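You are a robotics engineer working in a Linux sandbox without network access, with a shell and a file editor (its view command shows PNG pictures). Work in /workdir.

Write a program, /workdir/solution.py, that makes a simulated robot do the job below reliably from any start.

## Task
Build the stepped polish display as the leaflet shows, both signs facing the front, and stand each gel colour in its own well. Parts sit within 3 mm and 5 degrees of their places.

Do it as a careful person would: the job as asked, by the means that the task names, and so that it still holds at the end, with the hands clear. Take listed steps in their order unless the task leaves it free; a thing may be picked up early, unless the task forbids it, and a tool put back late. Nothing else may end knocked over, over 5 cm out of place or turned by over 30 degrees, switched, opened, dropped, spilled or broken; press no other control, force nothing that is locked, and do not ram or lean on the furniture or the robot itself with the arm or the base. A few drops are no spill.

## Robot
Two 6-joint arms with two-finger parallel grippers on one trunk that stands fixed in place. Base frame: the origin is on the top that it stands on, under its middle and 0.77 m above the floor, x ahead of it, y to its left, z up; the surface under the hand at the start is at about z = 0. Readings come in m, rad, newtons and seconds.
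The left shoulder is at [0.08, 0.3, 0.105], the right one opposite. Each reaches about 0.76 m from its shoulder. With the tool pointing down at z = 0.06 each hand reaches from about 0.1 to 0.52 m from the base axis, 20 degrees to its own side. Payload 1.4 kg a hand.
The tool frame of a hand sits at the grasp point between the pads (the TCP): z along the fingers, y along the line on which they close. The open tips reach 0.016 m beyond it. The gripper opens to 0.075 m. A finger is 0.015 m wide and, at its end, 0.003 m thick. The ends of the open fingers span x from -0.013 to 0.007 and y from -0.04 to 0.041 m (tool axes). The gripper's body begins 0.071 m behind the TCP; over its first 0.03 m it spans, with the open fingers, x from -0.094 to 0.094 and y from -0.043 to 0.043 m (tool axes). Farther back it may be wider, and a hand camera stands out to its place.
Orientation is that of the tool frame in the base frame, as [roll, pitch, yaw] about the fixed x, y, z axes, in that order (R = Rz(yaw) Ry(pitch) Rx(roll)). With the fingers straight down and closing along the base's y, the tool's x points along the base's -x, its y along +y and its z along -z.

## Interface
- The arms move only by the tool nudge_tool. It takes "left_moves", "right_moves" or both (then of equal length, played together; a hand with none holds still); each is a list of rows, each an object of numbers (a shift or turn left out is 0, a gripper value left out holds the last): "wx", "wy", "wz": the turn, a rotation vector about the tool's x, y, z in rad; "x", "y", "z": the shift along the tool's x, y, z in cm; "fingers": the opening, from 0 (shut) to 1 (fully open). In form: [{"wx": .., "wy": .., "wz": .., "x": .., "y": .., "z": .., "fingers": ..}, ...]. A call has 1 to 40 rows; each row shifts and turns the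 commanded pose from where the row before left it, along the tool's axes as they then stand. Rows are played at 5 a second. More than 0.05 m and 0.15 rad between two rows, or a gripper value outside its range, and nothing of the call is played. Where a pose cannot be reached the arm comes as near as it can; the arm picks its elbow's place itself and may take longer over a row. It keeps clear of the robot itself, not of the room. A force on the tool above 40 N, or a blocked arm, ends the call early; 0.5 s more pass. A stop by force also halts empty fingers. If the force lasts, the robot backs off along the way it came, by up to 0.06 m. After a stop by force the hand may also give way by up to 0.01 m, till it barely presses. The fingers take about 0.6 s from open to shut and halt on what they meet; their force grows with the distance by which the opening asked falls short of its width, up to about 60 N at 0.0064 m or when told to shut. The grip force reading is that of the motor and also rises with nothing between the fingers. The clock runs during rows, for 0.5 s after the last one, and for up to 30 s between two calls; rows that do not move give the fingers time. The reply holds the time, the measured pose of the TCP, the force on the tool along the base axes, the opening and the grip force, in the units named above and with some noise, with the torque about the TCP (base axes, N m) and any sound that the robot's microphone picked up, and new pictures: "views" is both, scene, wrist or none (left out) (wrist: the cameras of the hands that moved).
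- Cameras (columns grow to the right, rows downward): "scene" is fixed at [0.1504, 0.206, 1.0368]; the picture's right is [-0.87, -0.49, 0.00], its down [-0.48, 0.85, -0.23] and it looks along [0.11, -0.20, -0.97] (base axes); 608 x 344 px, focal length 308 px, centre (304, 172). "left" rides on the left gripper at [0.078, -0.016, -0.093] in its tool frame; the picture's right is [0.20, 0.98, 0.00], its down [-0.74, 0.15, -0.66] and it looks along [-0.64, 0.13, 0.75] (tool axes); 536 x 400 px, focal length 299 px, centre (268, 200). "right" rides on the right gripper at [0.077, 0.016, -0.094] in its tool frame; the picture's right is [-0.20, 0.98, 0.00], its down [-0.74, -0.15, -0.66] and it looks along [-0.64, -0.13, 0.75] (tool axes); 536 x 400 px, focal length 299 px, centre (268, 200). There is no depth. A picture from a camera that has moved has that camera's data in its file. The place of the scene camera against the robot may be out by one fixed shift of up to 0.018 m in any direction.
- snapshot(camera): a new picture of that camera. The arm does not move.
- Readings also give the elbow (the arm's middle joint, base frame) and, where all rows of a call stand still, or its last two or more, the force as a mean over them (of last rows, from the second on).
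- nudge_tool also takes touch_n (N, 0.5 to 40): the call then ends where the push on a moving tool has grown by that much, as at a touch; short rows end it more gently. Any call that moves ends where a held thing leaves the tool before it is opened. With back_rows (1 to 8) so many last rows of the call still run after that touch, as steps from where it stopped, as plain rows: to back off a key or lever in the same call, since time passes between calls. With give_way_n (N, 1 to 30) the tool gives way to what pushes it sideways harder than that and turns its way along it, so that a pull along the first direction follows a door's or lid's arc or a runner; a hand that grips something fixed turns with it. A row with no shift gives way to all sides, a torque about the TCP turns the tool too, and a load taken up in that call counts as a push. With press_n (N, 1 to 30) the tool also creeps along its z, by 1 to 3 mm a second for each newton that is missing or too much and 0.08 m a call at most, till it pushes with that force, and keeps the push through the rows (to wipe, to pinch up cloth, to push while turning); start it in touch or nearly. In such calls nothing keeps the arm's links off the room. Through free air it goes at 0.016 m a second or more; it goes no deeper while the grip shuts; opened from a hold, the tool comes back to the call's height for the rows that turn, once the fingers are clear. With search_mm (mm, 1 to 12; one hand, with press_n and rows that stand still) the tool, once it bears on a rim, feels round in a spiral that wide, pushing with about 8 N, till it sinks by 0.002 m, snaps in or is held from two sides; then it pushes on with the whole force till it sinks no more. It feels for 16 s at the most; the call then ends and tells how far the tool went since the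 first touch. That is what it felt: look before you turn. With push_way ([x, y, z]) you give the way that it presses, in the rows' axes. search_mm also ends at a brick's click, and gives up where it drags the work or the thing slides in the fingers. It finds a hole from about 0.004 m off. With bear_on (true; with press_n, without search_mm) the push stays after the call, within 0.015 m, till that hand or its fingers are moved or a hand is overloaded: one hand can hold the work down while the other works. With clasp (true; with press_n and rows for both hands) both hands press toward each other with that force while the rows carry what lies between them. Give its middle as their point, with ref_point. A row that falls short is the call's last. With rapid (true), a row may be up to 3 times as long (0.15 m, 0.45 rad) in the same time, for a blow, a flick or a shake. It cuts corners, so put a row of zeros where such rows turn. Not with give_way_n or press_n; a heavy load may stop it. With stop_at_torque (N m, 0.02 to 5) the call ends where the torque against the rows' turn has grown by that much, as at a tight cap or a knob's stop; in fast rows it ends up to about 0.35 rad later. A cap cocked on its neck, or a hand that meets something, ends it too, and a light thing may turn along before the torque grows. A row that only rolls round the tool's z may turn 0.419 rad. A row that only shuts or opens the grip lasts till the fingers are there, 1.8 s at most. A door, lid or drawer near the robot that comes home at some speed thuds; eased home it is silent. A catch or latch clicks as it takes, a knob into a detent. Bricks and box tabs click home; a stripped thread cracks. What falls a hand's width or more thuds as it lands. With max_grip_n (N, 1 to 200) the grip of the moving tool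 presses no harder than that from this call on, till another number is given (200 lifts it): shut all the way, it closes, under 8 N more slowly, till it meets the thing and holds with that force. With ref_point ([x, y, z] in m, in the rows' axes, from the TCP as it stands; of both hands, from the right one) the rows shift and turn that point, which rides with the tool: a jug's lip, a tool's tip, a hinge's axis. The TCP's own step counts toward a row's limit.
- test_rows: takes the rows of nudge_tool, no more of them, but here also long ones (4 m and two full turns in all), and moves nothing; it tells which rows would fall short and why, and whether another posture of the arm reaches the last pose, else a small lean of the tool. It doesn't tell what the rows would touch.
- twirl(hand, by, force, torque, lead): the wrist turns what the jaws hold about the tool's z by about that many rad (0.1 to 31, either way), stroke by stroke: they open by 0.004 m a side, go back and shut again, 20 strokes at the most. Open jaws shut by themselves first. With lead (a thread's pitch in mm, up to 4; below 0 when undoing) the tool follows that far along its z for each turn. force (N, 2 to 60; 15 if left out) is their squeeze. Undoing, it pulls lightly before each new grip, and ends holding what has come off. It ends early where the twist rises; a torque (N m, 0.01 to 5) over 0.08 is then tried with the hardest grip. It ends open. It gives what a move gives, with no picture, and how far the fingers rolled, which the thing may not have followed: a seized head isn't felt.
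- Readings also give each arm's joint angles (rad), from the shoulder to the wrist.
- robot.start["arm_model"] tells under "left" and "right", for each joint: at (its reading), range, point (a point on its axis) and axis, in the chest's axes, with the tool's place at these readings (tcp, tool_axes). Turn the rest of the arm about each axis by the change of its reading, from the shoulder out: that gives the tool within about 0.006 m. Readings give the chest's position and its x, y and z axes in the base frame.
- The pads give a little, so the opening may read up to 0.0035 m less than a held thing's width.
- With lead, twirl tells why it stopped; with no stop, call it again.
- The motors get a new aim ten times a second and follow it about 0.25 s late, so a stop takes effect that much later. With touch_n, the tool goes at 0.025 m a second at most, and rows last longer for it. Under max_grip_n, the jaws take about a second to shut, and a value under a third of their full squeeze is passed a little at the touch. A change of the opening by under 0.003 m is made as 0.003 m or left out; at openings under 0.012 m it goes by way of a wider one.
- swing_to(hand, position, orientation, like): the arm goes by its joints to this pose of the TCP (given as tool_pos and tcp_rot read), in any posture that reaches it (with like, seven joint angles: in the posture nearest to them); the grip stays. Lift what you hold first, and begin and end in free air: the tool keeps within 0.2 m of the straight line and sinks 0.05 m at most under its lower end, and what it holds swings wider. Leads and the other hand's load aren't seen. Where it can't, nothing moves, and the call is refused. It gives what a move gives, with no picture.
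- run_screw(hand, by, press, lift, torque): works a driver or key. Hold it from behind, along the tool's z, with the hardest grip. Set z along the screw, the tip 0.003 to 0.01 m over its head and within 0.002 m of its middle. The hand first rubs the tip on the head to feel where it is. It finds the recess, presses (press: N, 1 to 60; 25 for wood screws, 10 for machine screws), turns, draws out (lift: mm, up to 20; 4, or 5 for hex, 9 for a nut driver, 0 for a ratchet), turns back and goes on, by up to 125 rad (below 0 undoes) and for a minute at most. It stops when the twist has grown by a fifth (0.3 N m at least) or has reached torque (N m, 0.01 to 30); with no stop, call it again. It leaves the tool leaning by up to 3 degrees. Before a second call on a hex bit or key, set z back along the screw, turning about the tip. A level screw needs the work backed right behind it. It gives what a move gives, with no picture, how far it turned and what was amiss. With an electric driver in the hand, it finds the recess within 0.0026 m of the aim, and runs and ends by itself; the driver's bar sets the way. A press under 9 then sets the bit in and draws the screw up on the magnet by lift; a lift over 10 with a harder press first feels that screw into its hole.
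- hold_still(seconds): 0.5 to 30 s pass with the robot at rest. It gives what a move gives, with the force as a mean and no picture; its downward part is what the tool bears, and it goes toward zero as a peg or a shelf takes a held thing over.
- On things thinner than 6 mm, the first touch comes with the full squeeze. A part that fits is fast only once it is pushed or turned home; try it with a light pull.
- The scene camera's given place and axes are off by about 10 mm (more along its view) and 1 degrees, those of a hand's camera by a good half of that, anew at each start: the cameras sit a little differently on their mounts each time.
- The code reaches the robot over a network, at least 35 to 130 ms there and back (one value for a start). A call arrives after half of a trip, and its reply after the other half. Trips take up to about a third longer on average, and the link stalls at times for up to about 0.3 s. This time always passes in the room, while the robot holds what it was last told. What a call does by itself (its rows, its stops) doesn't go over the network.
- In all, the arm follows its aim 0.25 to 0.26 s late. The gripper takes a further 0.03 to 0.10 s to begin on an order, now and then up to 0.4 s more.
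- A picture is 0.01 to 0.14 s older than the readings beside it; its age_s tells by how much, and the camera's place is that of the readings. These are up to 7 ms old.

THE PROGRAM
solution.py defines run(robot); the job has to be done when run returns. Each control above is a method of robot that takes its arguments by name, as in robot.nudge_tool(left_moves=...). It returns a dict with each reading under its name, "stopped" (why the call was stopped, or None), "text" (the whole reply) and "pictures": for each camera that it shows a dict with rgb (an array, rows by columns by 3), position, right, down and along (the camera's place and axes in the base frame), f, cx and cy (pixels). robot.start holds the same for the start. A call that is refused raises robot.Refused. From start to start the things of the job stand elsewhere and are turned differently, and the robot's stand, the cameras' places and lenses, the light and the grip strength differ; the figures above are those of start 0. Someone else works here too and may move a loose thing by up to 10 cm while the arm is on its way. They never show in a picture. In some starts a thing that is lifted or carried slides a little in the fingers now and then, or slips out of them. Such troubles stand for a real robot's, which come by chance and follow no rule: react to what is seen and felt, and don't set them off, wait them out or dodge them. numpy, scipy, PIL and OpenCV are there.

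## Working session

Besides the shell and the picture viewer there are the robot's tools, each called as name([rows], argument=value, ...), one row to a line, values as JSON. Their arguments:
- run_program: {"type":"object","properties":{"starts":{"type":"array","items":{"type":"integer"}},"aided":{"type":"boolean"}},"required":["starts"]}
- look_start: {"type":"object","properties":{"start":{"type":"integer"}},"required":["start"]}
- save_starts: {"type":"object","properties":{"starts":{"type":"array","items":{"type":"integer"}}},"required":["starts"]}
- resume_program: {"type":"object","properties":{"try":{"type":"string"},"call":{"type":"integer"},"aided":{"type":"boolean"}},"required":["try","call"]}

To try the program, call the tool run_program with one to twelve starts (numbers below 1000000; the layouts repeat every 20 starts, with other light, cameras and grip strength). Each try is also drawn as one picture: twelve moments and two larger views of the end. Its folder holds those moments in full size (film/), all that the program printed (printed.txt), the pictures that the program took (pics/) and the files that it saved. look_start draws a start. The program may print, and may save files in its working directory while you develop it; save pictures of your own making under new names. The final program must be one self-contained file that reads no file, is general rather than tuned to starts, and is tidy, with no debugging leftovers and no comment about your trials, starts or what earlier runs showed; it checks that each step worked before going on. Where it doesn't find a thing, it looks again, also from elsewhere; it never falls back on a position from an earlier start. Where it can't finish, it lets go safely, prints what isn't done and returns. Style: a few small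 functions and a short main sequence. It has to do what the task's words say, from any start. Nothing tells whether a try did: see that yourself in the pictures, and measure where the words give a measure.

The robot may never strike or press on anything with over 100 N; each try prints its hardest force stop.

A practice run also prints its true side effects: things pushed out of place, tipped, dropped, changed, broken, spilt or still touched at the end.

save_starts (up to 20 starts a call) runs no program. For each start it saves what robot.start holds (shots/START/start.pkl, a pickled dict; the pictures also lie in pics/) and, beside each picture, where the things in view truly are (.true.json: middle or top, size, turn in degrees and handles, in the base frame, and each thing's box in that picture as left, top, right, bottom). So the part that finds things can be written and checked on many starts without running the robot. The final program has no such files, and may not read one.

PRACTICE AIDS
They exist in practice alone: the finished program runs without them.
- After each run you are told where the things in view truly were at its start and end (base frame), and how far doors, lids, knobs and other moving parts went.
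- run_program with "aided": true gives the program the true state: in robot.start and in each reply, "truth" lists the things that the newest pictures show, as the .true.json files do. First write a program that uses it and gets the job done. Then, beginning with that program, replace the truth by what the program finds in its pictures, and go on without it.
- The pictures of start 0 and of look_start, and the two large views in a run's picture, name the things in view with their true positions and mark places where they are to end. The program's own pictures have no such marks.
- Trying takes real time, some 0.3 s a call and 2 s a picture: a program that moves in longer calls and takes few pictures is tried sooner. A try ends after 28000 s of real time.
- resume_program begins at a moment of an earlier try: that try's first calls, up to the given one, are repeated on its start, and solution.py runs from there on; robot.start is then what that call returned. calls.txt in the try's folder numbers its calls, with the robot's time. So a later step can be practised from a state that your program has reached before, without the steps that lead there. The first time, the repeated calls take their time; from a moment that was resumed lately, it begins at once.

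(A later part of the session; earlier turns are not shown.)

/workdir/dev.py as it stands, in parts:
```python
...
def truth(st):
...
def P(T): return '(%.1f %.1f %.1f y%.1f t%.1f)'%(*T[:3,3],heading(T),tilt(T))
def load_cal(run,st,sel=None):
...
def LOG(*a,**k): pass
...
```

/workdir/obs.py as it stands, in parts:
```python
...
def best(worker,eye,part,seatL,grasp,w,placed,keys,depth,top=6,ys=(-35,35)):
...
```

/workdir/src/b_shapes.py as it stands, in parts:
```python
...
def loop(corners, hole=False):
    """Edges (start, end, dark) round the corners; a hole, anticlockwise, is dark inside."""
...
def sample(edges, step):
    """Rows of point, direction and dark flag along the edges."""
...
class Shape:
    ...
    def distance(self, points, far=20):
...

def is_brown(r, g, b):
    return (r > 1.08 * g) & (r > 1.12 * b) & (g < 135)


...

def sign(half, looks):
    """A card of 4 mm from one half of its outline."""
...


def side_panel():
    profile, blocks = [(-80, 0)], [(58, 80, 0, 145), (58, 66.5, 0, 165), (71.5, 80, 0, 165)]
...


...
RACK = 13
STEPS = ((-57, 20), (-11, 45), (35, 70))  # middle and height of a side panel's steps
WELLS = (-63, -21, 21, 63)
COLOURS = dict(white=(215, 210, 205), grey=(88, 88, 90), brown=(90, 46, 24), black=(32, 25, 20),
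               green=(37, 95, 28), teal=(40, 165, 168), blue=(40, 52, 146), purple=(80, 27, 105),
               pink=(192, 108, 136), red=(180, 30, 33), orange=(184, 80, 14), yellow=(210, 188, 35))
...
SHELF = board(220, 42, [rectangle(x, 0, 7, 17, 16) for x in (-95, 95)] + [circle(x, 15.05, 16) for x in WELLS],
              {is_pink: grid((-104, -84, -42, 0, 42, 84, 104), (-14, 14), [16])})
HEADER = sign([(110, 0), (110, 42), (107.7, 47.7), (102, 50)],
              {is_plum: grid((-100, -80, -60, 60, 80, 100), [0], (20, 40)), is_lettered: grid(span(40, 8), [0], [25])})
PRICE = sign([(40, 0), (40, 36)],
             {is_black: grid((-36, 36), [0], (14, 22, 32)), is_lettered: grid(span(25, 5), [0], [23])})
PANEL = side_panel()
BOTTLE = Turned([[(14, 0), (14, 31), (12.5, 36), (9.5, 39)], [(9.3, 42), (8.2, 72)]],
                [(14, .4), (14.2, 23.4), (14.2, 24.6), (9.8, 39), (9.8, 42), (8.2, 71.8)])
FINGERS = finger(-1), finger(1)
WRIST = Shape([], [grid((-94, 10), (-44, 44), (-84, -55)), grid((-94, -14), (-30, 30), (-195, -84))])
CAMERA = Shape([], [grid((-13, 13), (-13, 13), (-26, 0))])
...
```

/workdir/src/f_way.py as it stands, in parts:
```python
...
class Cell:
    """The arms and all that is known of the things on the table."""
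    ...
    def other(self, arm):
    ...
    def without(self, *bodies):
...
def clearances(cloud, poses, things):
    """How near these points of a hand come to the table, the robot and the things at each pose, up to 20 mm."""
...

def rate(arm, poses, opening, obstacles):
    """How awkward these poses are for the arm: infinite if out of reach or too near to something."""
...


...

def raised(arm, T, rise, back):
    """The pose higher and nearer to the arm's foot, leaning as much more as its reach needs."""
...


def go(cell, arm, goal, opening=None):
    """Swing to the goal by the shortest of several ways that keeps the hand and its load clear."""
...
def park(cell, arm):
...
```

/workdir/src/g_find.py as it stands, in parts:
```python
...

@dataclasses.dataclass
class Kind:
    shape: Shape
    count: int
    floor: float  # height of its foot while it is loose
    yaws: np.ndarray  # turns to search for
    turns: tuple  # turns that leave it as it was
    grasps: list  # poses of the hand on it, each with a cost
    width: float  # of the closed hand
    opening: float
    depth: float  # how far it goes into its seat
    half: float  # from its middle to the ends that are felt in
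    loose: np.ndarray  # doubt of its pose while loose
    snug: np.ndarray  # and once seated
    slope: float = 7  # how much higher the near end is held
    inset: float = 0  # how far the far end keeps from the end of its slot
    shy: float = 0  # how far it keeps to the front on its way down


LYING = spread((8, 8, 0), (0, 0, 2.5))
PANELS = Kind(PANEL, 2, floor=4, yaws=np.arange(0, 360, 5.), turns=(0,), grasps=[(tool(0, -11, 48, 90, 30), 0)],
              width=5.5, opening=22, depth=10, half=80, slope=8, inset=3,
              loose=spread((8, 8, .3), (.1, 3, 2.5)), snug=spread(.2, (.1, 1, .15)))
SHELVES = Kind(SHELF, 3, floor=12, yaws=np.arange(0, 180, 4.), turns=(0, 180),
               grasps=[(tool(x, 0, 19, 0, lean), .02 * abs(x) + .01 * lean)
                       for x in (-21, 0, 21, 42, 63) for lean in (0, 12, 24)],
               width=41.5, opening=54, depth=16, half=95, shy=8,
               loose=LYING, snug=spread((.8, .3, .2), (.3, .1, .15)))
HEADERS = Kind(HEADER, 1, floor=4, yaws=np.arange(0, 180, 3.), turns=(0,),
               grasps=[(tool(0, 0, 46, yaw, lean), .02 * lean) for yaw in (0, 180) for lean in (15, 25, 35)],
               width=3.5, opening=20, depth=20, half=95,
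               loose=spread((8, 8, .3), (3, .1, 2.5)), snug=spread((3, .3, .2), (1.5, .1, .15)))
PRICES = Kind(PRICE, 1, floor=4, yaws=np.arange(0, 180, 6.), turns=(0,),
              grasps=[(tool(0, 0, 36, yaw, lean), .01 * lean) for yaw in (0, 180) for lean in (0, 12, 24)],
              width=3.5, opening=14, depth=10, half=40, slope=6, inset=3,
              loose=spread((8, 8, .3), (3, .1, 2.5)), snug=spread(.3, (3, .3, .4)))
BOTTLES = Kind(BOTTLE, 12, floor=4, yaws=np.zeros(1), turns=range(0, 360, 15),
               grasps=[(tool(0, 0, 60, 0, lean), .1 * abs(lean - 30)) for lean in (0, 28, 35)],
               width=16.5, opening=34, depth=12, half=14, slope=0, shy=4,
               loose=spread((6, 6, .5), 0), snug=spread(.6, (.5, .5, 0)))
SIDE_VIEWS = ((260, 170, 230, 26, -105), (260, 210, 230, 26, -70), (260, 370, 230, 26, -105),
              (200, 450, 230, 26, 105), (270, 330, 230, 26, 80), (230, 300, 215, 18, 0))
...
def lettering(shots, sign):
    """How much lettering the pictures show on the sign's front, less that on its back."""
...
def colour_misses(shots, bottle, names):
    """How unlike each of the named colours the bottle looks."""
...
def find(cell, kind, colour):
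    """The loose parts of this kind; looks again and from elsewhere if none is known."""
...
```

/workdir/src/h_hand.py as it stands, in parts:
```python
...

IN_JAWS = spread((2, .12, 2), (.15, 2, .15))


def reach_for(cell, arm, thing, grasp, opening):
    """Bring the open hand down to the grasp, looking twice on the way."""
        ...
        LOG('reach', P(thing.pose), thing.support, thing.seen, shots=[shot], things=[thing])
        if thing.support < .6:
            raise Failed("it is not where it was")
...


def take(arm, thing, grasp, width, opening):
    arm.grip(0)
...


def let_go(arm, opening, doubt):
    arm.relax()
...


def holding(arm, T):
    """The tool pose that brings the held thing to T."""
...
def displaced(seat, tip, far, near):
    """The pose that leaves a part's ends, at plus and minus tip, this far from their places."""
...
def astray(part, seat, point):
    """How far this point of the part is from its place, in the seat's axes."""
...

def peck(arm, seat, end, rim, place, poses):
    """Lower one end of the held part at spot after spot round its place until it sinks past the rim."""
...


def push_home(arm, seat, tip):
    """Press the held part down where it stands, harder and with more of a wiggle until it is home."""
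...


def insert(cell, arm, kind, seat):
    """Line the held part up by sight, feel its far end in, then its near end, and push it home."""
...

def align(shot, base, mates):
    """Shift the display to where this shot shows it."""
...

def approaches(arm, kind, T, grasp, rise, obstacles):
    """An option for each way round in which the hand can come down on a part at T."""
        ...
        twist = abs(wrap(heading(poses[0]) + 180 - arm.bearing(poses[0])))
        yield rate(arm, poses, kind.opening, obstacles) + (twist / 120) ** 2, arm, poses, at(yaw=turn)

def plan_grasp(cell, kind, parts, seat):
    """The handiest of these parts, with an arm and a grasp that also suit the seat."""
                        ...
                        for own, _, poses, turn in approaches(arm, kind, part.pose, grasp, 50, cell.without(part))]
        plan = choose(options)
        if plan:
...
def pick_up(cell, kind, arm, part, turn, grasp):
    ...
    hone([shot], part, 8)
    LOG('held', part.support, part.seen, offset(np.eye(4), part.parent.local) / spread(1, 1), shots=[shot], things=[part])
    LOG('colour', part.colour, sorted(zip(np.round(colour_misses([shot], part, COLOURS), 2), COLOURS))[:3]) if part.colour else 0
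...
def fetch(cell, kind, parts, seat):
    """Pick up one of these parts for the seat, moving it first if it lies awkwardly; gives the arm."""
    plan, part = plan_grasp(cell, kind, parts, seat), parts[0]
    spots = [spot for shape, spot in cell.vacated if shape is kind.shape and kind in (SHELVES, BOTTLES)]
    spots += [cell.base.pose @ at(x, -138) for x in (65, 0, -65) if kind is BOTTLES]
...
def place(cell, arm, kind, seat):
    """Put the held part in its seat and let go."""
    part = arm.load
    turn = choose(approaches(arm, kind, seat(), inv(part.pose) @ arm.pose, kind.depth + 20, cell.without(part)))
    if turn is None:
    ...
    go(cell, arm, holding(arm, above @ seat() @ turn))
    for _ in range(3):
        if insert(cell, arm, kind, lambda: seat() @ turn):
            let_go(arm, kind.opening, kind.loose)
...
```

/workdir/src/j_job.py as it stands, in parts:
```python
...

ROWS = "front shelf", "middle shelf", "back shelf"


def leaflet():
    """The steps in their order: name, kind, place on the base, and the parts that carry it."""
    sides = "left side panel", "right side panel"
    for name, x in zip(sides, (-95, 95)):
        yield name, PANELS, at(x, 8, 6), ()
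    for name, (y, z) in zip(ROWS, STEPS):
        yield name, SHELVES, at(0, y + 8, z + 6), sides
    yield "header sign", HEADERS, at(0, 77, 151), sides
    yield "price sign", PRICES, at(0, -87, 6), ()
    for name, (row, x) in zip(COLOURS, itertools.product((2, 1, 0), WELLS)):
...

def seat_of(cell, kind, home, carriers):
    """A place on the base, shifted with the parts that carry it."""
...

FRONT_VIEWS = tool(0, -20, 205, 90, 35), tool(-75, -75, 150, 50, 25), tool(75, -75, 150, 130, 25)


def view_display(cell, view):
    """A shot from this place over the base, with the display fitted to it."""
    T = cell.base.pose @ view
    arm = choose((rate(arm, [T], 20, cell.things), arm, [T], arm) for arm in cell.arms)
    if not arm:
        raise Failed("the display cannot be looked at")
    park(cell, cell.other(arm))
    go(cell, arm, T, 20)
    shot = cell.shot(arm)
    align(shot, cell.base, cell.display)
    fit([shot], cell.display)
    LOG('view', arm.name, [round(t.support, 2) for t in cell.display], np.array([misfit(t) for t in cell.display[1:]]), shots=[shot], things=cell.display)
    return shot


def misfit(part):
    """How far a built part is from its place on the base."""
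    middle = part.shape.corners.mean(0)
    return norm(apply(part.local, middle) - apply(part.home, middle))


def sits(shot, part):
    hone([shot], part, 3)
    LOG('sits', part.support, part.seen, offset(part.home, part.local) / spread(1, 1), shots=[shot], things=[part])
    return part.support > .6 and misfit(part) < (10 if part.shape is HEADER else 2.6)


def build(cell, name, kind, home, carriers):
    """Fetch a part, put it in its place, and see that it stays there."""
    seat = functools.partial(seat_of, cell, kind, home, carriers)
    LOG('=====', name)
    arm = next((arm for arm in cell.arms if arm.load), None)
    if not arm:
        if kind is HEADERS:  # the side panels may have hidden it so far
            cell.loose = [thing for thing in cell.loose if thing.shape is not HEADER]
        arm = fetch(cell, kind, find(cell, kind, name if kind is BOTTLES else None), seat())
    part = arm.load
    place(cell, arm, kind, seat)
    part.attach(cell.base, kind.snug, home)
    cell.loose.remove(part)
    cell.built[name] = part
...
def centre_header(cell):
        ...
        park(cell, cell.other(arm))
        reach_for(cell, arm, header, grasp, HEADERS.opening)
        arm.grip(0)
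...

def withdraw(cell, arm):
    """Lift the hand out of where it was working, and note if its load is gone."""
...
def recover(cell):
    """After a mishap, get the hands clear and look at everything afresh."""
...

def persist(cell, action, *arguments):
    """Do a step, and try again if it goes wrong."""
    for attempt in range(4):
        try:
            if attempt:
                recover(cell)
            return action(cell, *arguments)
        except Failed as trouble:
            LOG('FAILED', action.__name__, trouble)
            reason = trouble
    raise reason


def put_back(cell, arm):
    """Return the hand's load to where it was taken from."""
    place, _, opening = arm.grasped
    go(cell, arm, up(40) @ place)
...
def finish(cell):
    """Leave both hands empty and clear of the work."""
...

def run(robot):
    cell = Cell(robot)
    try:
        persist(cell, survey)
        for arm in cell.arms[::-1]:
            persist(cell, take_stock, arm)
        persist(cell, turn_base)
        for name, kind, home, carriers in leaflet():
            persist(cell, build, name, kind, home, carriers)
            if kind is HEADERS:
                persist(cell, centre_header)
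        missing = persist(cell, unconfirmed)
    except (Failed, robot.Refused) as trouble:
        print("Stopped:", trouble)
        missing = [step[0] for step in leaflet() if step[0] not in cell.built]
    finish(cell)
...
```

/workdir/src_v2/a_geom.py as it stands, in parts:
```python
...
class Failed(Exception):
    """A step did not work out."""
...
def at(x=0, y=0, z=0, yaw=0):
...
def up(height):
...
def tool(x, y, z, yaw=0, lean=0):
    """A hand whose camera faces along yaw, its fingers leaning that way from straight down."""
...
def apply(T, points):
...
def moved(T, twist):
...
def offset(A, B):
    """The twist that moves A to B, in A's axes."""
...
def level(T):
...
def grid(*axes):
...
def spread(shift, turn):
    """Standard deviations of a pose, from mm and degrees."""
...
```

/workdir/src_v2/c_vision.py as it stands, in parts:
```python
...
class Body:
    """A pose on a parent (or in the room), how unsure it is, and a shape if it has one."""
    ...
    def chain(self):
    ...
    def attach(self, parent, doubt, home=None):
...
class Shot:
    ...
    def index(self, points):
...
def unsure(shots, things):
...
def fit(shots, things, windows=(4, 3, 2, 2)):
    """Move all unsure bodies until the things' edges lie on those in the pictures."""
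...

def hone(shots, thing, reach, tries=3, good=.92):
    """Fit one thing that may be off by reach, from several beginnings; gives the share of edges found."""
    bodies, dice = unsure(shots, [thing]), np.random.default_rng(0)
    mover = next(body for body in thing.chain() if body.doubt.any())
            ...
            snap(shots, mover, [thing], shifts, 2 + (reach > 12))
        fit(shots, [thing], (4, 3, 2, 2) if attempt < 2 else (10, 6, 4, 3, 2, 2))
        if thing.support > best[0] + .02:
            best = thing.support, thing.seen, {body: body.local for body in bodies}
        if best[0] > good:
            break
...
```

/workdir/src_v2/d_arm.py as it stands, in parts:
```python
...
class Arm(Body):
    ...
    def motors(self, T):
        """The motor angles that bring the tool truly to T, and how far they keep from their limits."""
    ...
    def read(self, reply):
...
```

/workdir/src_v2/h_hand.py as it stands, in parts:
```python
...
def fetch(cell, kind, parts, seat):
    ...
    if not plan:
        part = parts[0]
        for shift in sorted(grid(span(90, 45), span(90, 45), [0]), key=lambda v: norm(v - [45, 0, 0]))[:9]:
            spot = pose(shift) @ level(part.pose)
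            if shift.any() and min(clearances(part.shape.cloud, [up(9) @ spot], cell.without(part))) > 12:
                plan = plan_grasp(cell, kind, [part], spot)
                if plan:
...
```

```bash
cd /workdir; cat > t5.py <<'E'
exec(open('dev.py').read())
arms,log,base=load_cal(20,102);arm=arms[1]
T=at(246,-373,4,-91);print([ (n,P(U)) for n,U in truth(2) if 'panel' in n])
bot=[Body(U,shape=BOTTLE) for n,U in truth(2) if 'gel' in n]
for y,z,lean in ((-11,48,30),(-11,48,26),(-11,48,35),(-7,48,30),(-3,44,33),(35,74,48),(35,74,55),(-57,24,10),(-57,24,20),(-30,36,20)):
    g=tool(0,y,z,90,lean);poses=[up(h)@T@g for h in (50,25,0)]
    print(y,z,lean,[round(arm.motors(U)[1],2) for U in poses],np.round(list(clearances(arm.cloud(22),poses,[]))),np.round(list(clearances(arm.cloud(22),poses,bot))), 'own',round(PANEL.distance(apply(g,np.vstack([WRIST.cloud,apply(arm.camera.local,CAMERA.cloud),FINGERS[0].cloud[FINGERS[0].cloud[:,2]<-25]]))),1))
E
OMP_NUM_THREADS=1 python3 t5.py
```

```text
[('side panel', '(245.0 -423.0 4.0 y-91.0 t0.0)'), ('side panel', '(246.0 -373.0 4.0 y-91.0 t0.0)')]
-11 48 30 [np.float64(0.61), np.float64(0.59), np.float64(0.5)] [ 1. -6. -9.] [ 1. -6. -9.] own 10.5
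-11 48 26 [np.float64(0.56), np.float64(0.64), np.float64(0.55)] [ 7. -3. -6.] [ 7. -3. -6.] own 4.7
-11 48 35 [np.float64(0.63), np.float64(0.53), np.float64(0.44)] [ -6.  -9. -12.] [ -6.  -9. -12.] own 12.2
-7 48 30 [np.float64(0.62), np.float64(0.6), np.float64(0.51)] [ 3. -4. -7.] [ 3. -4. -7.] own 6.6
-3 44 33 [np.float64(0.65), np.float64(0.55), np.float64(0.46)] [-1. -4. -7.] [-1. -4. -7.] own 3.5
35 74 48 [np.float64(0.62), np.float64(0.52), np.float64(0.43)] [20. 20. 19.] [20. 20. 19.] own 0.0
35 74 55 [np.float64(0.52), np.float64(0.42), np.float64(0.32)] [20. 20. 18.] [20. 20. 18.] own 9.0
-57 24 10 [np.float64(0.42), np.float64(0.52), np.float64(0.54)] [  3.  -8. -12.] [  3.  -8. -12.] own -0.7
-57 24 20 [np.float64(0.48), np.float64(0.53), np.float64(0.44)] [ -7. -11. -14.] [ -7. -11. -14.] own 5.9
-30 36 20 [np.float64(0.51), np.float64(0.61), np.float64(0.54)] [  2.  -9. -12.] [  2.  -9. -12.] own 7.0
```

```bash
cd /workdir; cat > t5.py <<'E'
exec(open('dev.py').read())
arms,log,base=load_cal(20,102);arm=arms[1]
print(arm.camera.local[:3,3])
T=at(246,-373,4,-91)
for y,z,lean in ((-11,48,30),(0,48,33),(8,52,38),(18,56,42),(22,58,45),(25,60,47)):
    g=tool(0,y,z,90,lean);poses=[up(h)@T@g for h in (50,25,0)]
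    print(y,z,lean,np.round(list(clearances(arm.cloud(22),poses,[]))), 'own',round(PANEL.distance(apply(g,np.vstack([WRIST.cloud,apply(arm.camera.local,CAMERA.cloud)]))),1),
      [round(float(min(arm.motors(up(h)@at(263,yy,6,-90)@g)[1] for h in (0,30))),2) for yy in (-135,-65,55,125,135)])
E
OMP_NUM_THREADS=1 python3 t5.py
```

```text
[ 74.83  18.96 -90.44]
-11 48 30 [ 1. -6. -9.] own 15.1 [0.7, 0.68, 0.52, 0.34, 0.31]
0 48 33 [ 2. -2. -5.] own 9.1 [0.68, 0.73, 0.57, 0.38, 0.35]
8 52 38 [ 4.  1. -2.] own 9.8 [0.65, 0.8, 0.62, 0.44, 0.4]
18 56 42 [10.  7.  4.] own 6.9 [0.62, 0.84, 0.68, 0.49, 0.45]
22 58 45 [13. 10.  7.] own 8.4 [0.6, 0.81, 0.72, 0.53, 0.5]
25 60 47 [15. 12.  9.] own 9.1 [0.58, 0.8, 0.75, 0.56, 0.53]
```

```bash
cd /workdir; python3 - <<'E'
def sub(f,a,b):
    s=open(f).read(); assert s.count(a)==1,(f,a,s.count(a)); open(f,'w').write(s.replace(a,b))
def between(f,a,b,new):
    s=open(f).read(); i=s.index(a); j=s.index(b,i) if b else len(s); open(f,'w').write(s[:i]+new+s[j:])
f='src/b_shapes.py'
between(f,'def sign(','def side_panel','')
sub(f,'def is_brown(','''class Sign(Shape):
    """A card of 4 mm from one half of its outline. Its ends tell where it is only when it is seen from a face."""

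    def __init__(self, half, looks):
        profile, (x, z) = half + [(-x, z) for x, z in half[::-1]], np.max(half, 0)
        sides = [edge for y in (-2, 2) for edge in loop([(x, y, z) for x, z in profile])]
        tips = [((x, -2, z), (x, 2, z), False) for x, z in profile if z == half[-1][1]]
        super().__init__([(a, b, dark) for a, b, dark in sides if a[2] == b[2]], [grid((-x, x), (-2, 2), (0, z))],
                         2.5, looks, RACK)
        self.ends, self.tips = sample([(a, b, dark) for a, b, dark in sides if a[2] != b[2]], 1), sample(tips, .7)

    def outline(self, eye):
        return np.vstack([self.edges, self.ends if abs(eye[1]) > 35 else self.tips[self.tips[:, 0] * eye[0] > 0]])


def is_brown(''')
sub(f,"HEADER = sign([(110, 0), (110, 42), (107.7, 47.7), (102, 50)],","HEADER = Sign([(91.5, 0), (91.5, 10), (98.5, 10), (98.5, 0), (110, 0), (110, 42), (107.7, 47.7), (102, 50)],")
sub(f,"PRICE = sign(","PRICE = Sign(")

f='src/c_vision.py'
sub(f,'''def hone(shots, thing, reach, tries=3, good=.92):
    """Fit one thing that may be off by reach, from several beginnings; gives the share of edges found."""
    bodies, dice = unsure(shots, [thing]), np.random.default_rng(0)''','''def hone(shots, thing, reach, tries=3, mates=()):
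    """Fit one thing that may be off by reach, from several beginnings; gives the share of edges found."""
    things = list(dict.fromkeys([thing, *mates]))
    bodies, dice = unsure(shots, things), np.random.default_rng(0)''')
sub(f,"fit(shots, [thing], (4, 3, 2, 2) if attempt","fit(shots, things, (4, 3, 2, 2) if attempt")
sub(f,"if best[0] > good:","if best[0] > .92:")

f='src/f_way.py'
between(f,'def rate(','def raised','''def rate(arm, poses, opening, obstacles, least=2):
    """How awkward these poses are for the arm: infinite if out of reach or too near to something."""
    slack = min(arm.motors(T)[1] for T in poses)
    room = min(clearances(arm.cloud(opening), poses, obstacles)) if slack > .02 + .01 * least else least
    return -min(slack / .2, 1) - 2 * min(room / 10, 1) if room > least else np.inf


def choose(cell, options):
    """The plan of the cheapest option (cost, arm, poses, plan) that the robot finds in reach; the other arm parks."""
    for cost, arm, poses, plan in sorted(options, key=lambda option: option[0])[:12]:
        if cost < np.inf:
            park(cell, cell.other(arm))
            if arm.can_reach(poses):
                LOG('chose', arm.name, cost, P(poses[-1]))
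                return plan


''')
s=open(f).read()
s+='''

def view_from(cell, views, opening):
    """A shot from the handiest of these poses, by either free hand."""
    plan = choose(cell, [(rate(arm, [T], opening, cell.things) + .01 * k, arm, [T], (arm, T))
                         for k, T in enumerate(views) for arm in cell.arms if not arm.load])
    if not plan:
        raise Failed("no hand can look there")
    go(cell, *plan, opening)
    return cell.shot(plan[0])
'''
open(f,'w').write(s)

f='src/g_find.py'
between(f,'@dataclasses.dataclass','SIDE_VIEWS','''@dataclasses.dataclass
class Feel:
    """One step of feeling a part into its seat."""
    end: int  # 1 for the end that is far from the camera, -1 for the near one
    rim: float  # height over the seat at which that end may catch
    advance: float = 0  # how far the part first moves along itself
    along: float = 1  # how widely it searches along
    across: float = 1  # and across


@dataclasses.dataclass
class Kind:
    shape: Shape
    count: int
    floor: float  # height of its foot while it is loose
    yaws: np.ndarray  # turns to search for
    turns: tuple  # turns that leave it as it was
    grasps: list  # poses of the hand on it, each with a cost
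    width: float  # of the closed hand
    opening: float
    half: float  # from its middle to the ends that are felt in
    feels: list
    loose: np.ndarray  # doubt of its pose while loose
    snug: np.ndarray  # and once seated
    play: float = 2  # and of its place along the jaws
    slope: float = 7  # how much higher the near end is held
    shy: float = 0  # how far it keeps to the front on its way down
    trust: float = .6  # the share of its edges that a picture must show

    @property
    def depth(self):
        return self.feels[0].rim


LYING = spread((8, 8, 0), (0, 0, 2.5))
PANELS = Kind(PANEL, 2, floor=4, yaws=np.arange(0, 360, 5.), turns=(0,),
              grasps=[(tool(0, -11, 48, 90, 30), 0), (tool(0, 22, 58, 90, 45), 1.2)],
              width=5.5, opening=22, half=80, slope=8, feels=[Feel(1, 10, -3, .3), Feel(-1, 10, 6.5, 0)],
              loose=spread((8, 8, .3), (.1, 3, 2.5)), snug=spread(.2, (.1, 1, .15)))
SHELVES = Kind(SHELF, 3, floor=12, yaws=np.arange(0, 180, 4.), turns=(0, 180),
               grasps=[(tool(x, 0, 19, 0, lean), .02 * abs(x) + .01 * lean)
                       for x in (-21, 0, 21, 42, 63) for lean in (0, 12, 24)],
               width=41.5, opening=54, half=95, shy=8, feels=[Feel(1, 16), Feel(-1, 16)],
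               loose=LYING, snug=spread((.8, .3, .2), (.3, .1, .15)))
HEADERS = Kind(HEADER, 1, floor=4, yaws=np.arange(0, 180, 3.), turns=(0,),
               grasps=[(tool(0, 0, 46, yaw, lean), .02 * lean) for yaw in (0, 180) for lean in (15, 25, 35)],
               width=3.5, opening=20, half=95, play=.3,
               feels=[Feel(1, 30, -5.5, 0, 1.3), Feel(-1, 30, 0, 0, 1.3), Feel(1, 10, 5.5, 2.5, 0), Feel(-1, 10, 0, 1.5, 0)],
               loose=spread((8, 8, .3), (3, .1, 2.5)), snug=spread((.7, .3, .2), (1.5, .1, .15)))
PRICES = Kind(PRICE, 1, floor=4, yaws=np.arange(0, 180, 6.), turns=(0,),
              grasps=[(tool(0, 0, 36, yaw, lean), .01 * lean) for yaw in (0, 180) for lean in (0, 12, 24)],
              width=3.5, opening=14, half=40, play=1, slope=6, trust=.45, feels=[Feel(1, 10, -4, .3), Feel(-1, 10, 7.5, 0)],
              loose=spread((8, 8, .3), (3, .1, 2.5)), snug=spread(.3, (1, .3, .4)))
BOTTLES = Kind(BOTTLE, 12, floor=4, yaws=np.zeros(1), turns=range(0, 360, 15),
               grasps=[(tool(0, 0, 60, 0, lean), .1 * abs(lean - 30)) for lean in (0, 28, 35)],
               width=16.5, opening=34, half=14, slope=0, shy=4, feels=[Feel(1, 12)],
               loose=spread((6, 6, .5), 0), snug=spread(.6, (.5, .5, 0)))
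''')
s=open(f).read()
s+='''

def read_sign(cell, kind, sign):
    """Look at a sign's face, to learn where its ends are and which side is lettered."""
    views = [level(sign.pose) @ at(yaw=side + turn) @ tool(0, -back, z, 90, lean)
             for turn in (0, -30, 30) for side in (0, 180) for back, z, lean in ((35, 100, 25), (90, 65, 35))]
    shot = view_from(cell, views, 75)
    sign.doubt = np.maximum(sign.doubt, kind.loose)
    hone([shot], sign, 24, 5)
    LOG('read', P(sign.pose), sign.support, sign.seen, lettering([shot], sign), shots=[shot], things=[sign])
    if sign.support < kind.trust:
        raise Failed("it is not where it was")
    if lettering([shot], sign) < 0:
        sign.local = sign.local @ at(yaw=180)
    sign.doubt = spread((kind.play, 2, .3), (1.5, .1, 1))
'''
open(f,'w').write(s)

f='src/h_hand.py'
sub(f,'''IN_JAWS = spread((2, .12, 2), (.15, 2, .15))


def reach_for(cell, arm, thing, grasp, opening):''','''def reach_for(cell, arm, thing, grasp, opening, trust=.6):''')
sub(f,"thing.support < .6","thing.support < trust")
between(f,'def take(','def let_go','''def take(arm, thing, grasp, width, opening, play=2):
    """Close the hand; the thing then rides in the jaws, where it can only slide and pivot between the pads."""
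    arm.grip(0)
    slip = offset(thing.pose @ grasp, arm.pose)
    LOG('take', arm.width, slip / spread(1, 1))
    if abs(arm.width - width) > 3.2:
        arm.grip(opening)
        raise Failed("the fingers missed it")
    upright = inv(grasp) @ level(grasp)
    jaws = Body(moved(np.eye(4), -slip * [1, 0, 1, 0, 1, 0]) @ upright, spread((play, .12, 2), (.15, 2, .15)), parent=arm)
    thing.local, thing.doubt, thing.parent, thing.home = inv(grasp @ upright), np.zeros(6), jaws, None
    arm.load, arm.grasped = thing, (arm.pose, arm.width, opening)


''')
between(f,'def peck(','def push_home','''def peck(arm, seat, end, rim, spots, poses):
    """Lower one end of the held part at spot after spot until it sinks past the rim."""
    bias = np.zeros(2)
    for spot in spots:
        lifted, pressed = (arm.aim(holding(arm, poses(np.r_[spot + bias, rim + z]))) for z in (2.5, -4))
        arm.play(arm.line(arm.command, lifted, 4) + [lifted] + arm.line(lifted, pressed, 2.3))
        miss = astray(arm.load, seat, end)
        LOG('    peck', miss - [0, 0, rim], spot, arm.force)
        if not -1.3 < miss[2] - rim < 3:
            return miss[2] < rim
        bias = np.clip(bias + .5 * (spot - miss[:2]), -2, 2)
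    return False


''')
between(f,'def insert(','def align','''def line_up(cell, arm, kind, seat, tip):
    """Bring the held part just over its seat, by sight."""
    part, slope = arm.load, np.array([0, 0, kind.slope])
    front = -(inv(seat()) @ cell.base.pose)[:3, 1] * kind.shy
    for height, shyness in ((7, .3), (3, .05)):
        shot = cell.shot(arm)
        if height == 7:
            hone([shot], part, 8)
            align(shot, cell.base, cell.display)
        fit([shot], cell.display + [part])
        LOG('align', offset(seat(), part.pose) / spread(1, 1), [round(t.support, 2) for t in cell.display + [part]], shots=[shot], things=cell.display + [part])
        hover = kind.feels[0].advance * tip / kind.half + shyness * front + [0, 0, kind.depth + height]
        arm.settle(holding(arm, displaced(seat(), tip, hover, hover + slope)), .6, 2)


def insert(cell, arm, kind, seat, scatter):
    """Line the held part up, feel its far end in, then its near end, and push it home."""
    facing = (inv(arm.load.pose) @ arm.pose)[:3, 0] * [-1, -1, 0]
    facing = facing / norm(facing)
    tip, (x, y), turns = kind.half * facing, facing[:2], np.arange(20)
    line_up(cell, arm, kind, seat, tip)
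    seat, far = seat(), np.zeros(3)
    spiral = scatter * turns[:, None] ** .5 * np.c_[np.cos(2.4 * turns), np.sin(2.4 * turns)]
    for feel in kind.feels:
        def poses(spot):
            if feel.end > 0:
                return displaced(seat, tip, spot, spot + [0, 0, kind.slope])
            return displaced(seat, tip, np.r_[far[:2], feel.rim - 6] + facing * (facing @ (spot - far)), spot)

        spots = far[:2] + (spiral * [feel.along, feel.across] + [feel.advance, 0]) @ [[x, y], [-y, x]]
        if not peck(arm, seat, feel.end * tip, feel.rim, spots, poses):
            return False
        far = astray(arm.load, seat, tip)
    return push_home(arm, seat, tip)


''')
sub(f,"def approaches(arm, kind, T, grasp, rise, obstacles):","def approaches(arm, kind, T, grasp, rise, obstacles, least=2):")
sub(f,"rate(arm, poses, kind.opening, obstacles)","rate(arm, poses, kind.opening, obstacles, least)")
sub(f,"plan = choose(options)","plan = choose(cell, options)")
sub(f,'''    park(cell, cell.other(arm))
    reach_for(cell, arm, part, grasp, kind.opening)
    take(arm, part, grasp, kind.width, kind.opening)''','''    reach_for(cell, arm, part, grasp, kind.opening, kind.trust)
    take(arm, part, grasp, kind.width, kind.opening, kind.play)''')
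sub(f,"offset(np.eye(4), part.parent.local) / spread(1, 1)","offset(part.pose, arm.pose @ inv(grasp)) / spread(1, 1)")
sub(f,'''    plan, part = plan_grasp(cell, kind, parts, seat), parts[0]
''','''    part = parts[0]
    if isinstance(kind.shape, Sign):
        read_sign(cell, kind, part)
    plan = plan_grasp(cell, kind, parts, seat)
''')
sub(f,"turn = choose(approaches(arm, kind, seat(), inv(part.pose) @ arm.pose, kind.depth + 20, cell.without(part)))",
"turn = choose(cell, approaches(arm, kind, seat(), inv(part.pose) @ arm.pose, kind.depth + 20, cell.without(part), -1))")
sub(f,'''    for _ in range(3):
        if insert(cell, arm, kind, lambda: seat() @ turn):''','''    for scatter in (.42, .6, .8):
        if insert(cell, arm, kind, lambda: seat() @ turn, scatter):''')
f='src/i_base.py'
sub(f,"plan = choose(options)","plan = choose(cell, options)")
sub(f,'''        park(cell, cell.other(arm))
        reach_for''','''        reach_for''')

f='src/j_job.py'
between(f,'ROWS =','def seat_of','''ROWS = "front shelf", "middle shelf", "back shelf"
SIDES = "left side panel", "right side panel"
LEAFLET = (  # stage by stage, each part's name, kind, place on the base, and the parts that carry it
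    [(name, PANELS, at(x, 8, 6), ()) for name, x in zip(SIDES, (-95, 95))],
    [(name, SHELVES, at(0, y + 8, z + 6), SIDES) for name, (y, z) in zip(ROWS, STEPS)],
    [("header sign", HEADERS, at(0, 77, 141), SIDES), ("price sign", PRICES, at(0, -87, 6), ())],
    [(name, BOTTLES, at(x, STEPS[row][0] + 8, STEPS[row][1] + 10), (ROWS[row],))
     for name, (row, x) in zip(COLOURS, itertools.product((2, 1, 0), WELLS))])
FRONT_VIEWS = tool(0, -20, 205, 90, 35), tool(-75, -75, 150, 50, 25), tool(75, -75, 150, 130, 25)


''')
between(f,'FRONT_VIEWS = tool(0, -20, 205, 90, 35), tool(-75, -75, 150, 50, 25), tool(75, -75, 150, 130, 25)\n\n\ndef view_display','def withdraw','''def view_display(cell, view):
    """A shot from this place over the base, with the display fitted to it."""
    shot = view_from(cell, [cell.base.pose @ at(y=-back) @ view for back in (0, 20, 40)], 20)
    align(shot, cell.base, cell.display)
    fit([shot], cell.display)
    LOG('view', [round(t.support, 2) for t in cell.display], shots=[shot], things=cell.display)
    return shot


def sits(cell, shot, name, kind):
    """Whether the shot shows this part in its place."""
    part = cell.built[name]
    if part.support < kind.trust and part.seen > 30:
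        hone([shot], part, 3, 2, cell.display)
    middle = part.shape.corners.mean(0)
    misfit = norm(apply(part.local, middle) - apply(part.home, middle))
    LOG('  sits', name, part.support, part.seen, misfit, lettering([shot], part) if is_lettered in part.shape.looks else '', sorted(zip(np.round(colour_misses([shot], part, COLOURS), 2), COLOURS))[:2] if part.colour else '')
    return part.support > kind.trust and part.seen > 30 and misfit < 2.6


def confirm(cell, steps, *shots):
    """See that these parts are in their places; one that no view shows there counts as loose again."""
    for shot in itertools.chain(shots, (view_display(cell, view) for view in FRONT_VIEWS)):
        steps = [step for step in steps if not sits(cell, shot, *step[:2])]
        if not steps:
            return
    for name, *_ in steps:
        cell.loose.append(cell.built.pop(name))
        cell.loose[-1].attach(None, spread(6, 3))
    raise Failed(f"the {name} does not sit in its place")


def build(cell, name, kind, home, carriers):
    """Fetch a part, put it in its place, and see that it stays there."""
    seat = functools.partial(seat_of, cell, kind, home, carriers)
    LOG('=====', name)
    arm = next((arm for arm in cell.arms if arm.load), None)
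    arm = arm or fetch(cell, kind, find(cell, kind, name if kind is BOTTLES else None), seat())
    part = arm.load
    place(cell, arm, kind, seat)
    part.attach(cell.base, kind.snug, home)
    cell.loose.remove(part)
    cell.built[name] = part
    shot = cell.shot(arm)
    fit([shot], cell.display)
    LOG('free', shots=[shot], things=cell.display)
    confirm(cell, [(name, kind)], shot)


def complete(cell, stage):
    for step in stage:
        if step[0] not in cell.built:
            build(cell, *step)
    confirm(cell, stage)


''')
between(f,'def persist','def put_back','''def persist(cell, action, *arguments):
    """Do a step, and try again while it goes wrong no more than three times without progress."""
    setbacks = []
    while True:
        try:
            if setbacks:
                recover(cell)
            return action(cell, *arguments)
        except Failed as trouble:
            LOG('FAILED', action.__name__, trouble)
            setbacks.append(len(cell.built))
            if setbacks.count(setbacks[-1]) > 3:
                raise


''')
between(f,'def run(',None,'''def run(robot):
    cell = Cell(robot)
    try:
        persist(cell, survey)
        for arm in cell.arms[::-1]:
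            persist(cell, take_stock, arm)
        persist(cell, turn_base)
        for stage in LEAFLET:
            persist(cell, complete, stage)
        print("The display is finished.")
    except (Failed, robot.Refused) as trouble:
        missing = [name for stage in LEAFLET for name, *_ in stage if name not in cell.built]
        print(f"Stopped, because {trouble}. Not done:", ", ".join(missing) or "the last check")
    finish(cell)
''')
E
grep -n 'IN_JAWS\|inset\|leaflet()' src/*.py; ./build.sh empty.py;  OMP_NUM_THREADS=1 python3 f2.py 101 102 104 106 > /tmp/a.txt & OMP_NUM_THREADS=1 python3 f2.py 108 109 113 > /tmp/b.txt; wait; cat /tmp/a.txt /tmp/b.txt | tr '|' '\n' | grep -e HEAD -e PRI | paste - -
```

```text
HEADER 0.52 heade e2 y0	PRICE 0.64 price e0 y-0
HEADER 0.67 heade e4 y-0	PRICE 0.70 price e0 y0
HEADER 0.66 heade e11 y-0	PRICE 0.66 price e1 y0
PRICE 0.47 price e3 y1	HEADER 0.51 heade e9 y-0
PRICE 0.63 price e2 y0	HEADER 0.70 heade e17 y0
PRICE 0.62 price e2 y-1	HEADER 0.48 heade e4 y1
PRICE 0.64 price e2 y-0	
```

run_program(starts=[1,2,3,4])

```text
start 1: the program ran to its end; ended at 883 s after 548 calls; force stops 0; side effects: none; picture: runs/031_start1/film.png
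truly, at the start (base frame, m): display base middle [0.22, -0.035, 0.008], turned 84.0 degrees; header sign middle [0.239, -0.575, 0.029], turned -165.0 degrees; price sign middle [0.38, 0.257, 0.022], turned -89.0 degrees; bottle shelf middle [0.175, 0.255, 0.02], turned -88.0 degrees; bottle shelf middle [0.248, 0.253, 0.02], turned -90.0 degrees; bottle shelf middle [0.321, 0.252, 0.02], turned -88.0 degrees; side panel middle [0.233, -0.524, 0.087], turned -75.0 degrees; side panel middle [0.22, -0.476, 0.087], turned -75.0 degrees; pink gel polish middle [0.307, -0.307, 0.04], turned -88.0 degrees; red gel polish middle [0.193, -0.37, 0.04], turned -88.0 degrees; orange gel polish middle [0.363, -0.247, 0.04], turned -88.0 degrees; yellow gel polish middle [0.249, -0.31, 0.04], turned -88.0 degrees; green gel polish middle [0.36, -0.375, 0.04], turned -15.0 degrees; teal gel polish middle [0.189, -0.254, 0.04], turned -88.0 degrees; blue gel polish middle [0.251, -0.368, 0.04], turned -88.0 degrees; purple gel polish middle [0.365, -0.305, 0.04], turned -88.0 degrees
truly, at the end (base frame, m): display base middle [0.255, 0.006, 0.008], turned -90.0 degrees; header sign middle [0.239, -0.575, 0.029], turned -165.0 degrees; price sign middle [0.38, 0.257, 0.022], turned -89.0 degrees; bottle shelf middle [0.175, 0.255, 0.02], turned -88.0 degrees; bottle shelf middle [0.248, 0.254, 0.02], turned -90.0 degrees; bottle shelf middle [0.321, 0.253, 0.02], turned -88.0 degrees; side panel middle [0.237, -0.535, 0.086], turned -75.0 degrees; side panel middle [0.265, 0.108, 0.088], turned -90.0 degrees; pink gel polish middle [0.307, -0.307, 0.04], turned -88.0 degrees; red gel polish middle [0.193, -0.37, 0.04], turned -88.0 degrees; orange gel polish middle [0.363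, -0.247, 0.04], turned -88.0 degrees; yellow gel polish middle [0.249, -0.31, 0.04], turned -88.0 degrees; green gel polish middle [0.36, -0.375, 0.04], turned -15.0 degrees; teal gel polish middle [0.189, -0.254, 0.04], turned -88.0 degrees; blue gel polish middle [0.251, -0.368, 0.04], turned -88.0 degrees; purple gel polish middle [0.365, -0.305, 0.04], turned -88.0 degrees
Stopped, because it did not go in. Not done: left side panel, right side panel, front shelf, middle shelf, back shelf, header sign, price sign, white, grey, brown, black, green, teal, blue, purple, pink, red, orange, yellow

start 2: the program ran to its end; ended at 1073 s after 866 calls; force stops 0; side effects: none; picture: runs/031_start2/film.png
truly, at the start (base frame, m): display base middle [0.289, 0.034, 0.008], turned -88.0 degrees; header sign middle [0.237, -0.473, 0.029], turned 179.0 degrees; price sign middle [0.379, 0.34, 0.022], turned -94.0 degrees; bottle shelf middle [0.175, 0.358, 0.02], turned -93.0 degrees; bottle shelf middle [0.248, 0.35, 0.02], turned -95.0 degrees; bottle shelf middle [0.32, 0.341, 0.02], turned -94.0 degrees; side panel middle [0.245, -0.423, 0.087], turned -91.0 degrees; side panel middle [0.246, -0.373, 0.087], turned -91.0 degrees; pink gel polish middle [0.304, -0.214, 0.04], turned -90.0 degrees; red gel polish middle [0.188, -0.272, 0.04], turned -90.0 degrees; orange gel polish middle [0.377, -0.16, 0.04], turned 147.0 degrees; yellow gel polish middle [0.246, -0.214, 0.04], turned -90.0 degrees; green gel polish middle [0.362, -0.272, 0.04], turned -90.0 degrees; teal gel polish middle [0.188, -0.156, 0.04], turned -90.0 degrees; blue gel polish middle [0.246, -0.272, 0.04], turned -90.0 degrees; purple gel polish middle [0.362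, -0.214, 0.04], turned -90.0 degrees
truly, at the end (base frame, m): display base middle [0.254, 0.034, 0.008], turned -90.0 degrees; header sign middle [0.331, 0.033, 0.166], turned -91.0 degrees; price sign middle [0.168, 0.035, 0.024], turned -90.0 degrees; bottle shelf middle [0.205, 0.034, 0.034], turned 89.0 degrees; bottle shelf middle [0.251, 0.033, 0.059], turned 89.0 degrees; bottle shelf middle [0.298, 0.034, 0.084], turned 89.0 degrees; side panel middle [0.264, 0.129, 0.088], turned -90.0 degrees; side panel middle [0.262, -0.061, 0.088], turned -90.0 degrees; pink gel polish middle [0.205, 0.096, 0.066], turned -91.0 degrees; red gel polish middle [0.205, 0.054, 0.066], turned -30.0 degrees; orange gel polish middle [0.205, 0.012, 0.066], turned 116.0 degrees; yellow gel polish middle [0.205, -0.03, 0.066], turned -105.0 degrees; green gel polish middle [0.251, 0.096, 0.091], turned -76.0 degrees; teal gel polish middle [0.251, 0.054, 0.091], turned -121.0 degrees; blue gel polish middle [0.251, 0.012, 0.091], turned -60.0 degrees; purple gel polish middle [0.25, -0.03, 0.091], turned -91.0 degrees
The display is finished.

start 3: the program ran to its end; ended at 953 s after 805 calls; force stops 0; side effects: none; picture: runs/031_start3/film.png
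truly, at the start (base frame, m): display base middle [0.302, -0.006, 0.008], turned -4.0 degrees; header sign middle [0.308, -0.518, 0.029], turned -173.0 degrees; price sign middle [0.43, 0.25, 0.022], turned -89.0 degrees; bottle shelf middle [0.225, 0.25, 0.02], turned -88.0 degrees; bottle shelf middle [0.298, 0.248, 0.02], turned -90.0 degrees; bottle shelf middle [0.371, 0.246, 0.02], turned -89.0 degrees; side panel middle [0.31, -0.468, 0.087], turned -83.0 degrees; side panel middle [0.304, -0.418, 0.087], turned -83.0 degrees; pink gel polish middle [0.354, -0.264, 0.04], turned -90.0 degrees; red gel polish middle [0.238, -0.322, 0.04], turned -90.0 degrees; orange gel polish middle [0.412, -0.206, 0.04], turned -90.0 degrees; yellow gel polish middle [0.296, -0.264, 0.04], turned -90.0 degrees; green gel polish middle [0.412, -0.322, 0.04], turned -90.0 degrees; teal gel polish middle [0.238, -0.206, 0.04], turned -90.0 degrees; blue gel polish middle [0.296, -0.322, 0.04], turned -90.0 degrees; purple gel polish middle [0.412, -0.264, 0.04], turned -90.0 degrees
truly, at the end (base frame, m): display base middle [0.256, -0.021, 0.008], turned -89.0 degrees; header sign middle [0.333, -0.02, 0.166], turned -89.0 degrees; price sign middle [0.168, -0.022, 0.024], turned -90.0 degrees; bottle shelf middle [0.207, -0.021, 0.034], turned -89.0 degrees; bottle shelf middle [0.253, -0.021, 0.059], turned -89.0 degrees; bottle shelf middle [0.298, -0.02, 0.084], turned -89.0 degrees; side panel middle [0.265, -0.116, 0.088], turned -89.0 degrees; side panel middle [0.262, 0.075, 0.088], turned -89.0 degrees; pink gel polish middle [0.207, 0.043, 0.066], turned -75.0 degrees; red gel polish middle [0.206, 0.001, 0.066], turned -45.0 degrees; orange gel polish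 middle [0.207, -0.042, 0.066], turned -89.0 degrees; yellow gel polish middle [0.208, -0.083, 0.066], turned -105.0 degrees; green gel polish middle [0.252, 0.042, 0.091], turned -75.0 degrees; teal gel polish middle [0.253, -0.001, 0.091], turned -90.0 degrees; blue gel polish middle [0.253, -0.041, 0.091], turned -74.0 degrees; purple gel polish middle [0.253, -0.084, 0.091], turned -75.0 degrees
The display is finished.

start 4: the program ran to its end; ended at 1225 s after 989 calls; force stops 0; side effects: none; picture: runs/031_start4/film.png
truly, at the start (base frame, m): display base middle [0.252, -0.009, 0.008], turned -162.0 degrees; header sign middle [0.335, -0.5, 0.029], turned 179.0 degrees; price sign middle [0.43, 0.291, 0.022], turned -88.0 degrees; bottle shelf middle [0.225, 0.287, 0.02], turned -87.0 degrees; bottle shelf middle [0.298, 0.286, 0.02], turned -89.0 degrees; bottle shelf middle [0.365, 0.349, 0.02], turned -89.0 degrees; side panel middle [0.344, -0.45, 0.087], turned -91.0 degrees; side panel middle [0.345, -0.4, 0.087], turned -91.0 degrees; pink gel polish middle [0.354, -0.264, 0.04], turned -90.0 degrees; red gel polish middle [0.238, -0.322, 0.04], turned -90.0 degrees; orange gel polish middle [0.412, -0.206, 0.04], turned -90.0 degrees; yellow gel polish middle [0.296, -0.264, 0.04], turned -90.0 degrees; green gel polish middle [0.412, -0.322, 0.04], turned -90.0 degrees; teal gel polish middle [0.25, -0.198, 0.04], turned 158.0 degrees; blue gel polish middle [0.296, -0.322, 0.04], turned -90.0 degrees; purple gel polish middle [0.412, -0.264, 0.04], turned -90.0 degrees
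truly, at the end (base frame, m): display base middle [0.253, 0.001, 0.008], turned -90.0 degrees; header sign middle [0.331, 0.001, 0.166], turned -90.0 degrees; price sign middle [0.166, 0.002, 0.024], turned -91.0 degrees; bottle shelf middle [0.205, 0.002, 0.034], turned -91.0 degrees; bottle shelf middle [0.297, 0.001, 0.084], turned -90.0 degrees; bottle shelf middle [0.251, 0.002, 0.059], turned 90.0 degrees; side panel middle [0.261, -0.094, 0.088], turned -90.0 degrees; side panel middle [0.263, 0.096, 0.088], turned -90.0 degrees; pink gel polish middle [0.206, 0.066, 0.066], turned -75.0 degrees; red gel polish middle [0.205, 0.022, 0.066], turned -45.0 degrees; orange gel polish middle [0.205, -0.02, 0.066], turned -106.0 degrees; yellow gel polish middle [0.204, -0.06, 0.066], turned -105.0 degrees; green gel polish middle [0.253, 0.065, 0.091], turned -75.0 degrees; teal gel polish middle [0.253, 0.022, 0.091], turned 143.0 degrees; blue gel polish middle [0.251, -0.02, 0.091], turned -75.0 degrees; purple gel polish middle [0.251, -0.06, 0.091], turned -85.0 degrees
The display is finished.
```

```bash
cd /workdir; ls; wc -l src/*.py; cat build.sh; cat lg.sh; ls runs | tail -20
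```

```text
build.sh
cal10.pkl
cal18.py
col.pkl
dbg.py
dev.py
empty.py
ex1.py
ex10.py
ex11.py
ex12.py
ex2.py
ex3.py
ex4.py
ex5.py
ex6.py
ex7.py
ex8.py
ex9.py
exlib.py
f1.py
f2.py
fit0.py
kin.py
lg.sh
m1.py
m2.py
m3.py
m4.py
meas.py
mo.py
mont.py
obs.py
pics
q1.py
q2.py
runs
s1.py
s2.py
s3.py
s4.py
s5.py
s6.py
shots
sight.pkl
solution.py
src
src_v1
src_v2
start0
t1.py
t10.py
t11.py
t2.py
t3.py
t4.py
t5.py
t6.py
t7.py
t7b.py
t8.py
t9.py
v
views.py
xs.pkl
z1.py
   92 src/a_geom.py
  171 src/b_shapes.py
  254 src/c_vision.py
  214 src/d_arm.py
   61 src/e_calib.py
  118 src/f_way.py
  155 src/g_find.py
  205 src/h_hand.py
  111 src/i_base.py
  155 src/j_job.py
 1536 total
#!/bin/bash
cat src/*.py dbg.py $1 > solution.py
cat >> solution.py <<'F'

_run=run
def run(robot):
    import traceback
    try: _run(robot)
    except BaseException as e: LOG('CRASH',traceback.format_exc()[-900:]);print('CRASH',str(e)[:100])
F
python3 -c "exec(open('solution.py').read())"
#!/bin/bash
# lg.sh RUN PATTERN N
grep -v '^   [a-zA-Z]* (' runs/$1/log.txt | grep -A${3:-40} -m1 -e "$2" | cut -c1-${4:-150}
020_start113
021_start10
022_start10
023_start10
024_start10
025_start10
026_start10
027_start2
028_start2
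029_start0
029_start1
029_start2
029_start3
029_start4
029_start5
030_start2
031_start1
031_start2
031_start3
031_start4
```

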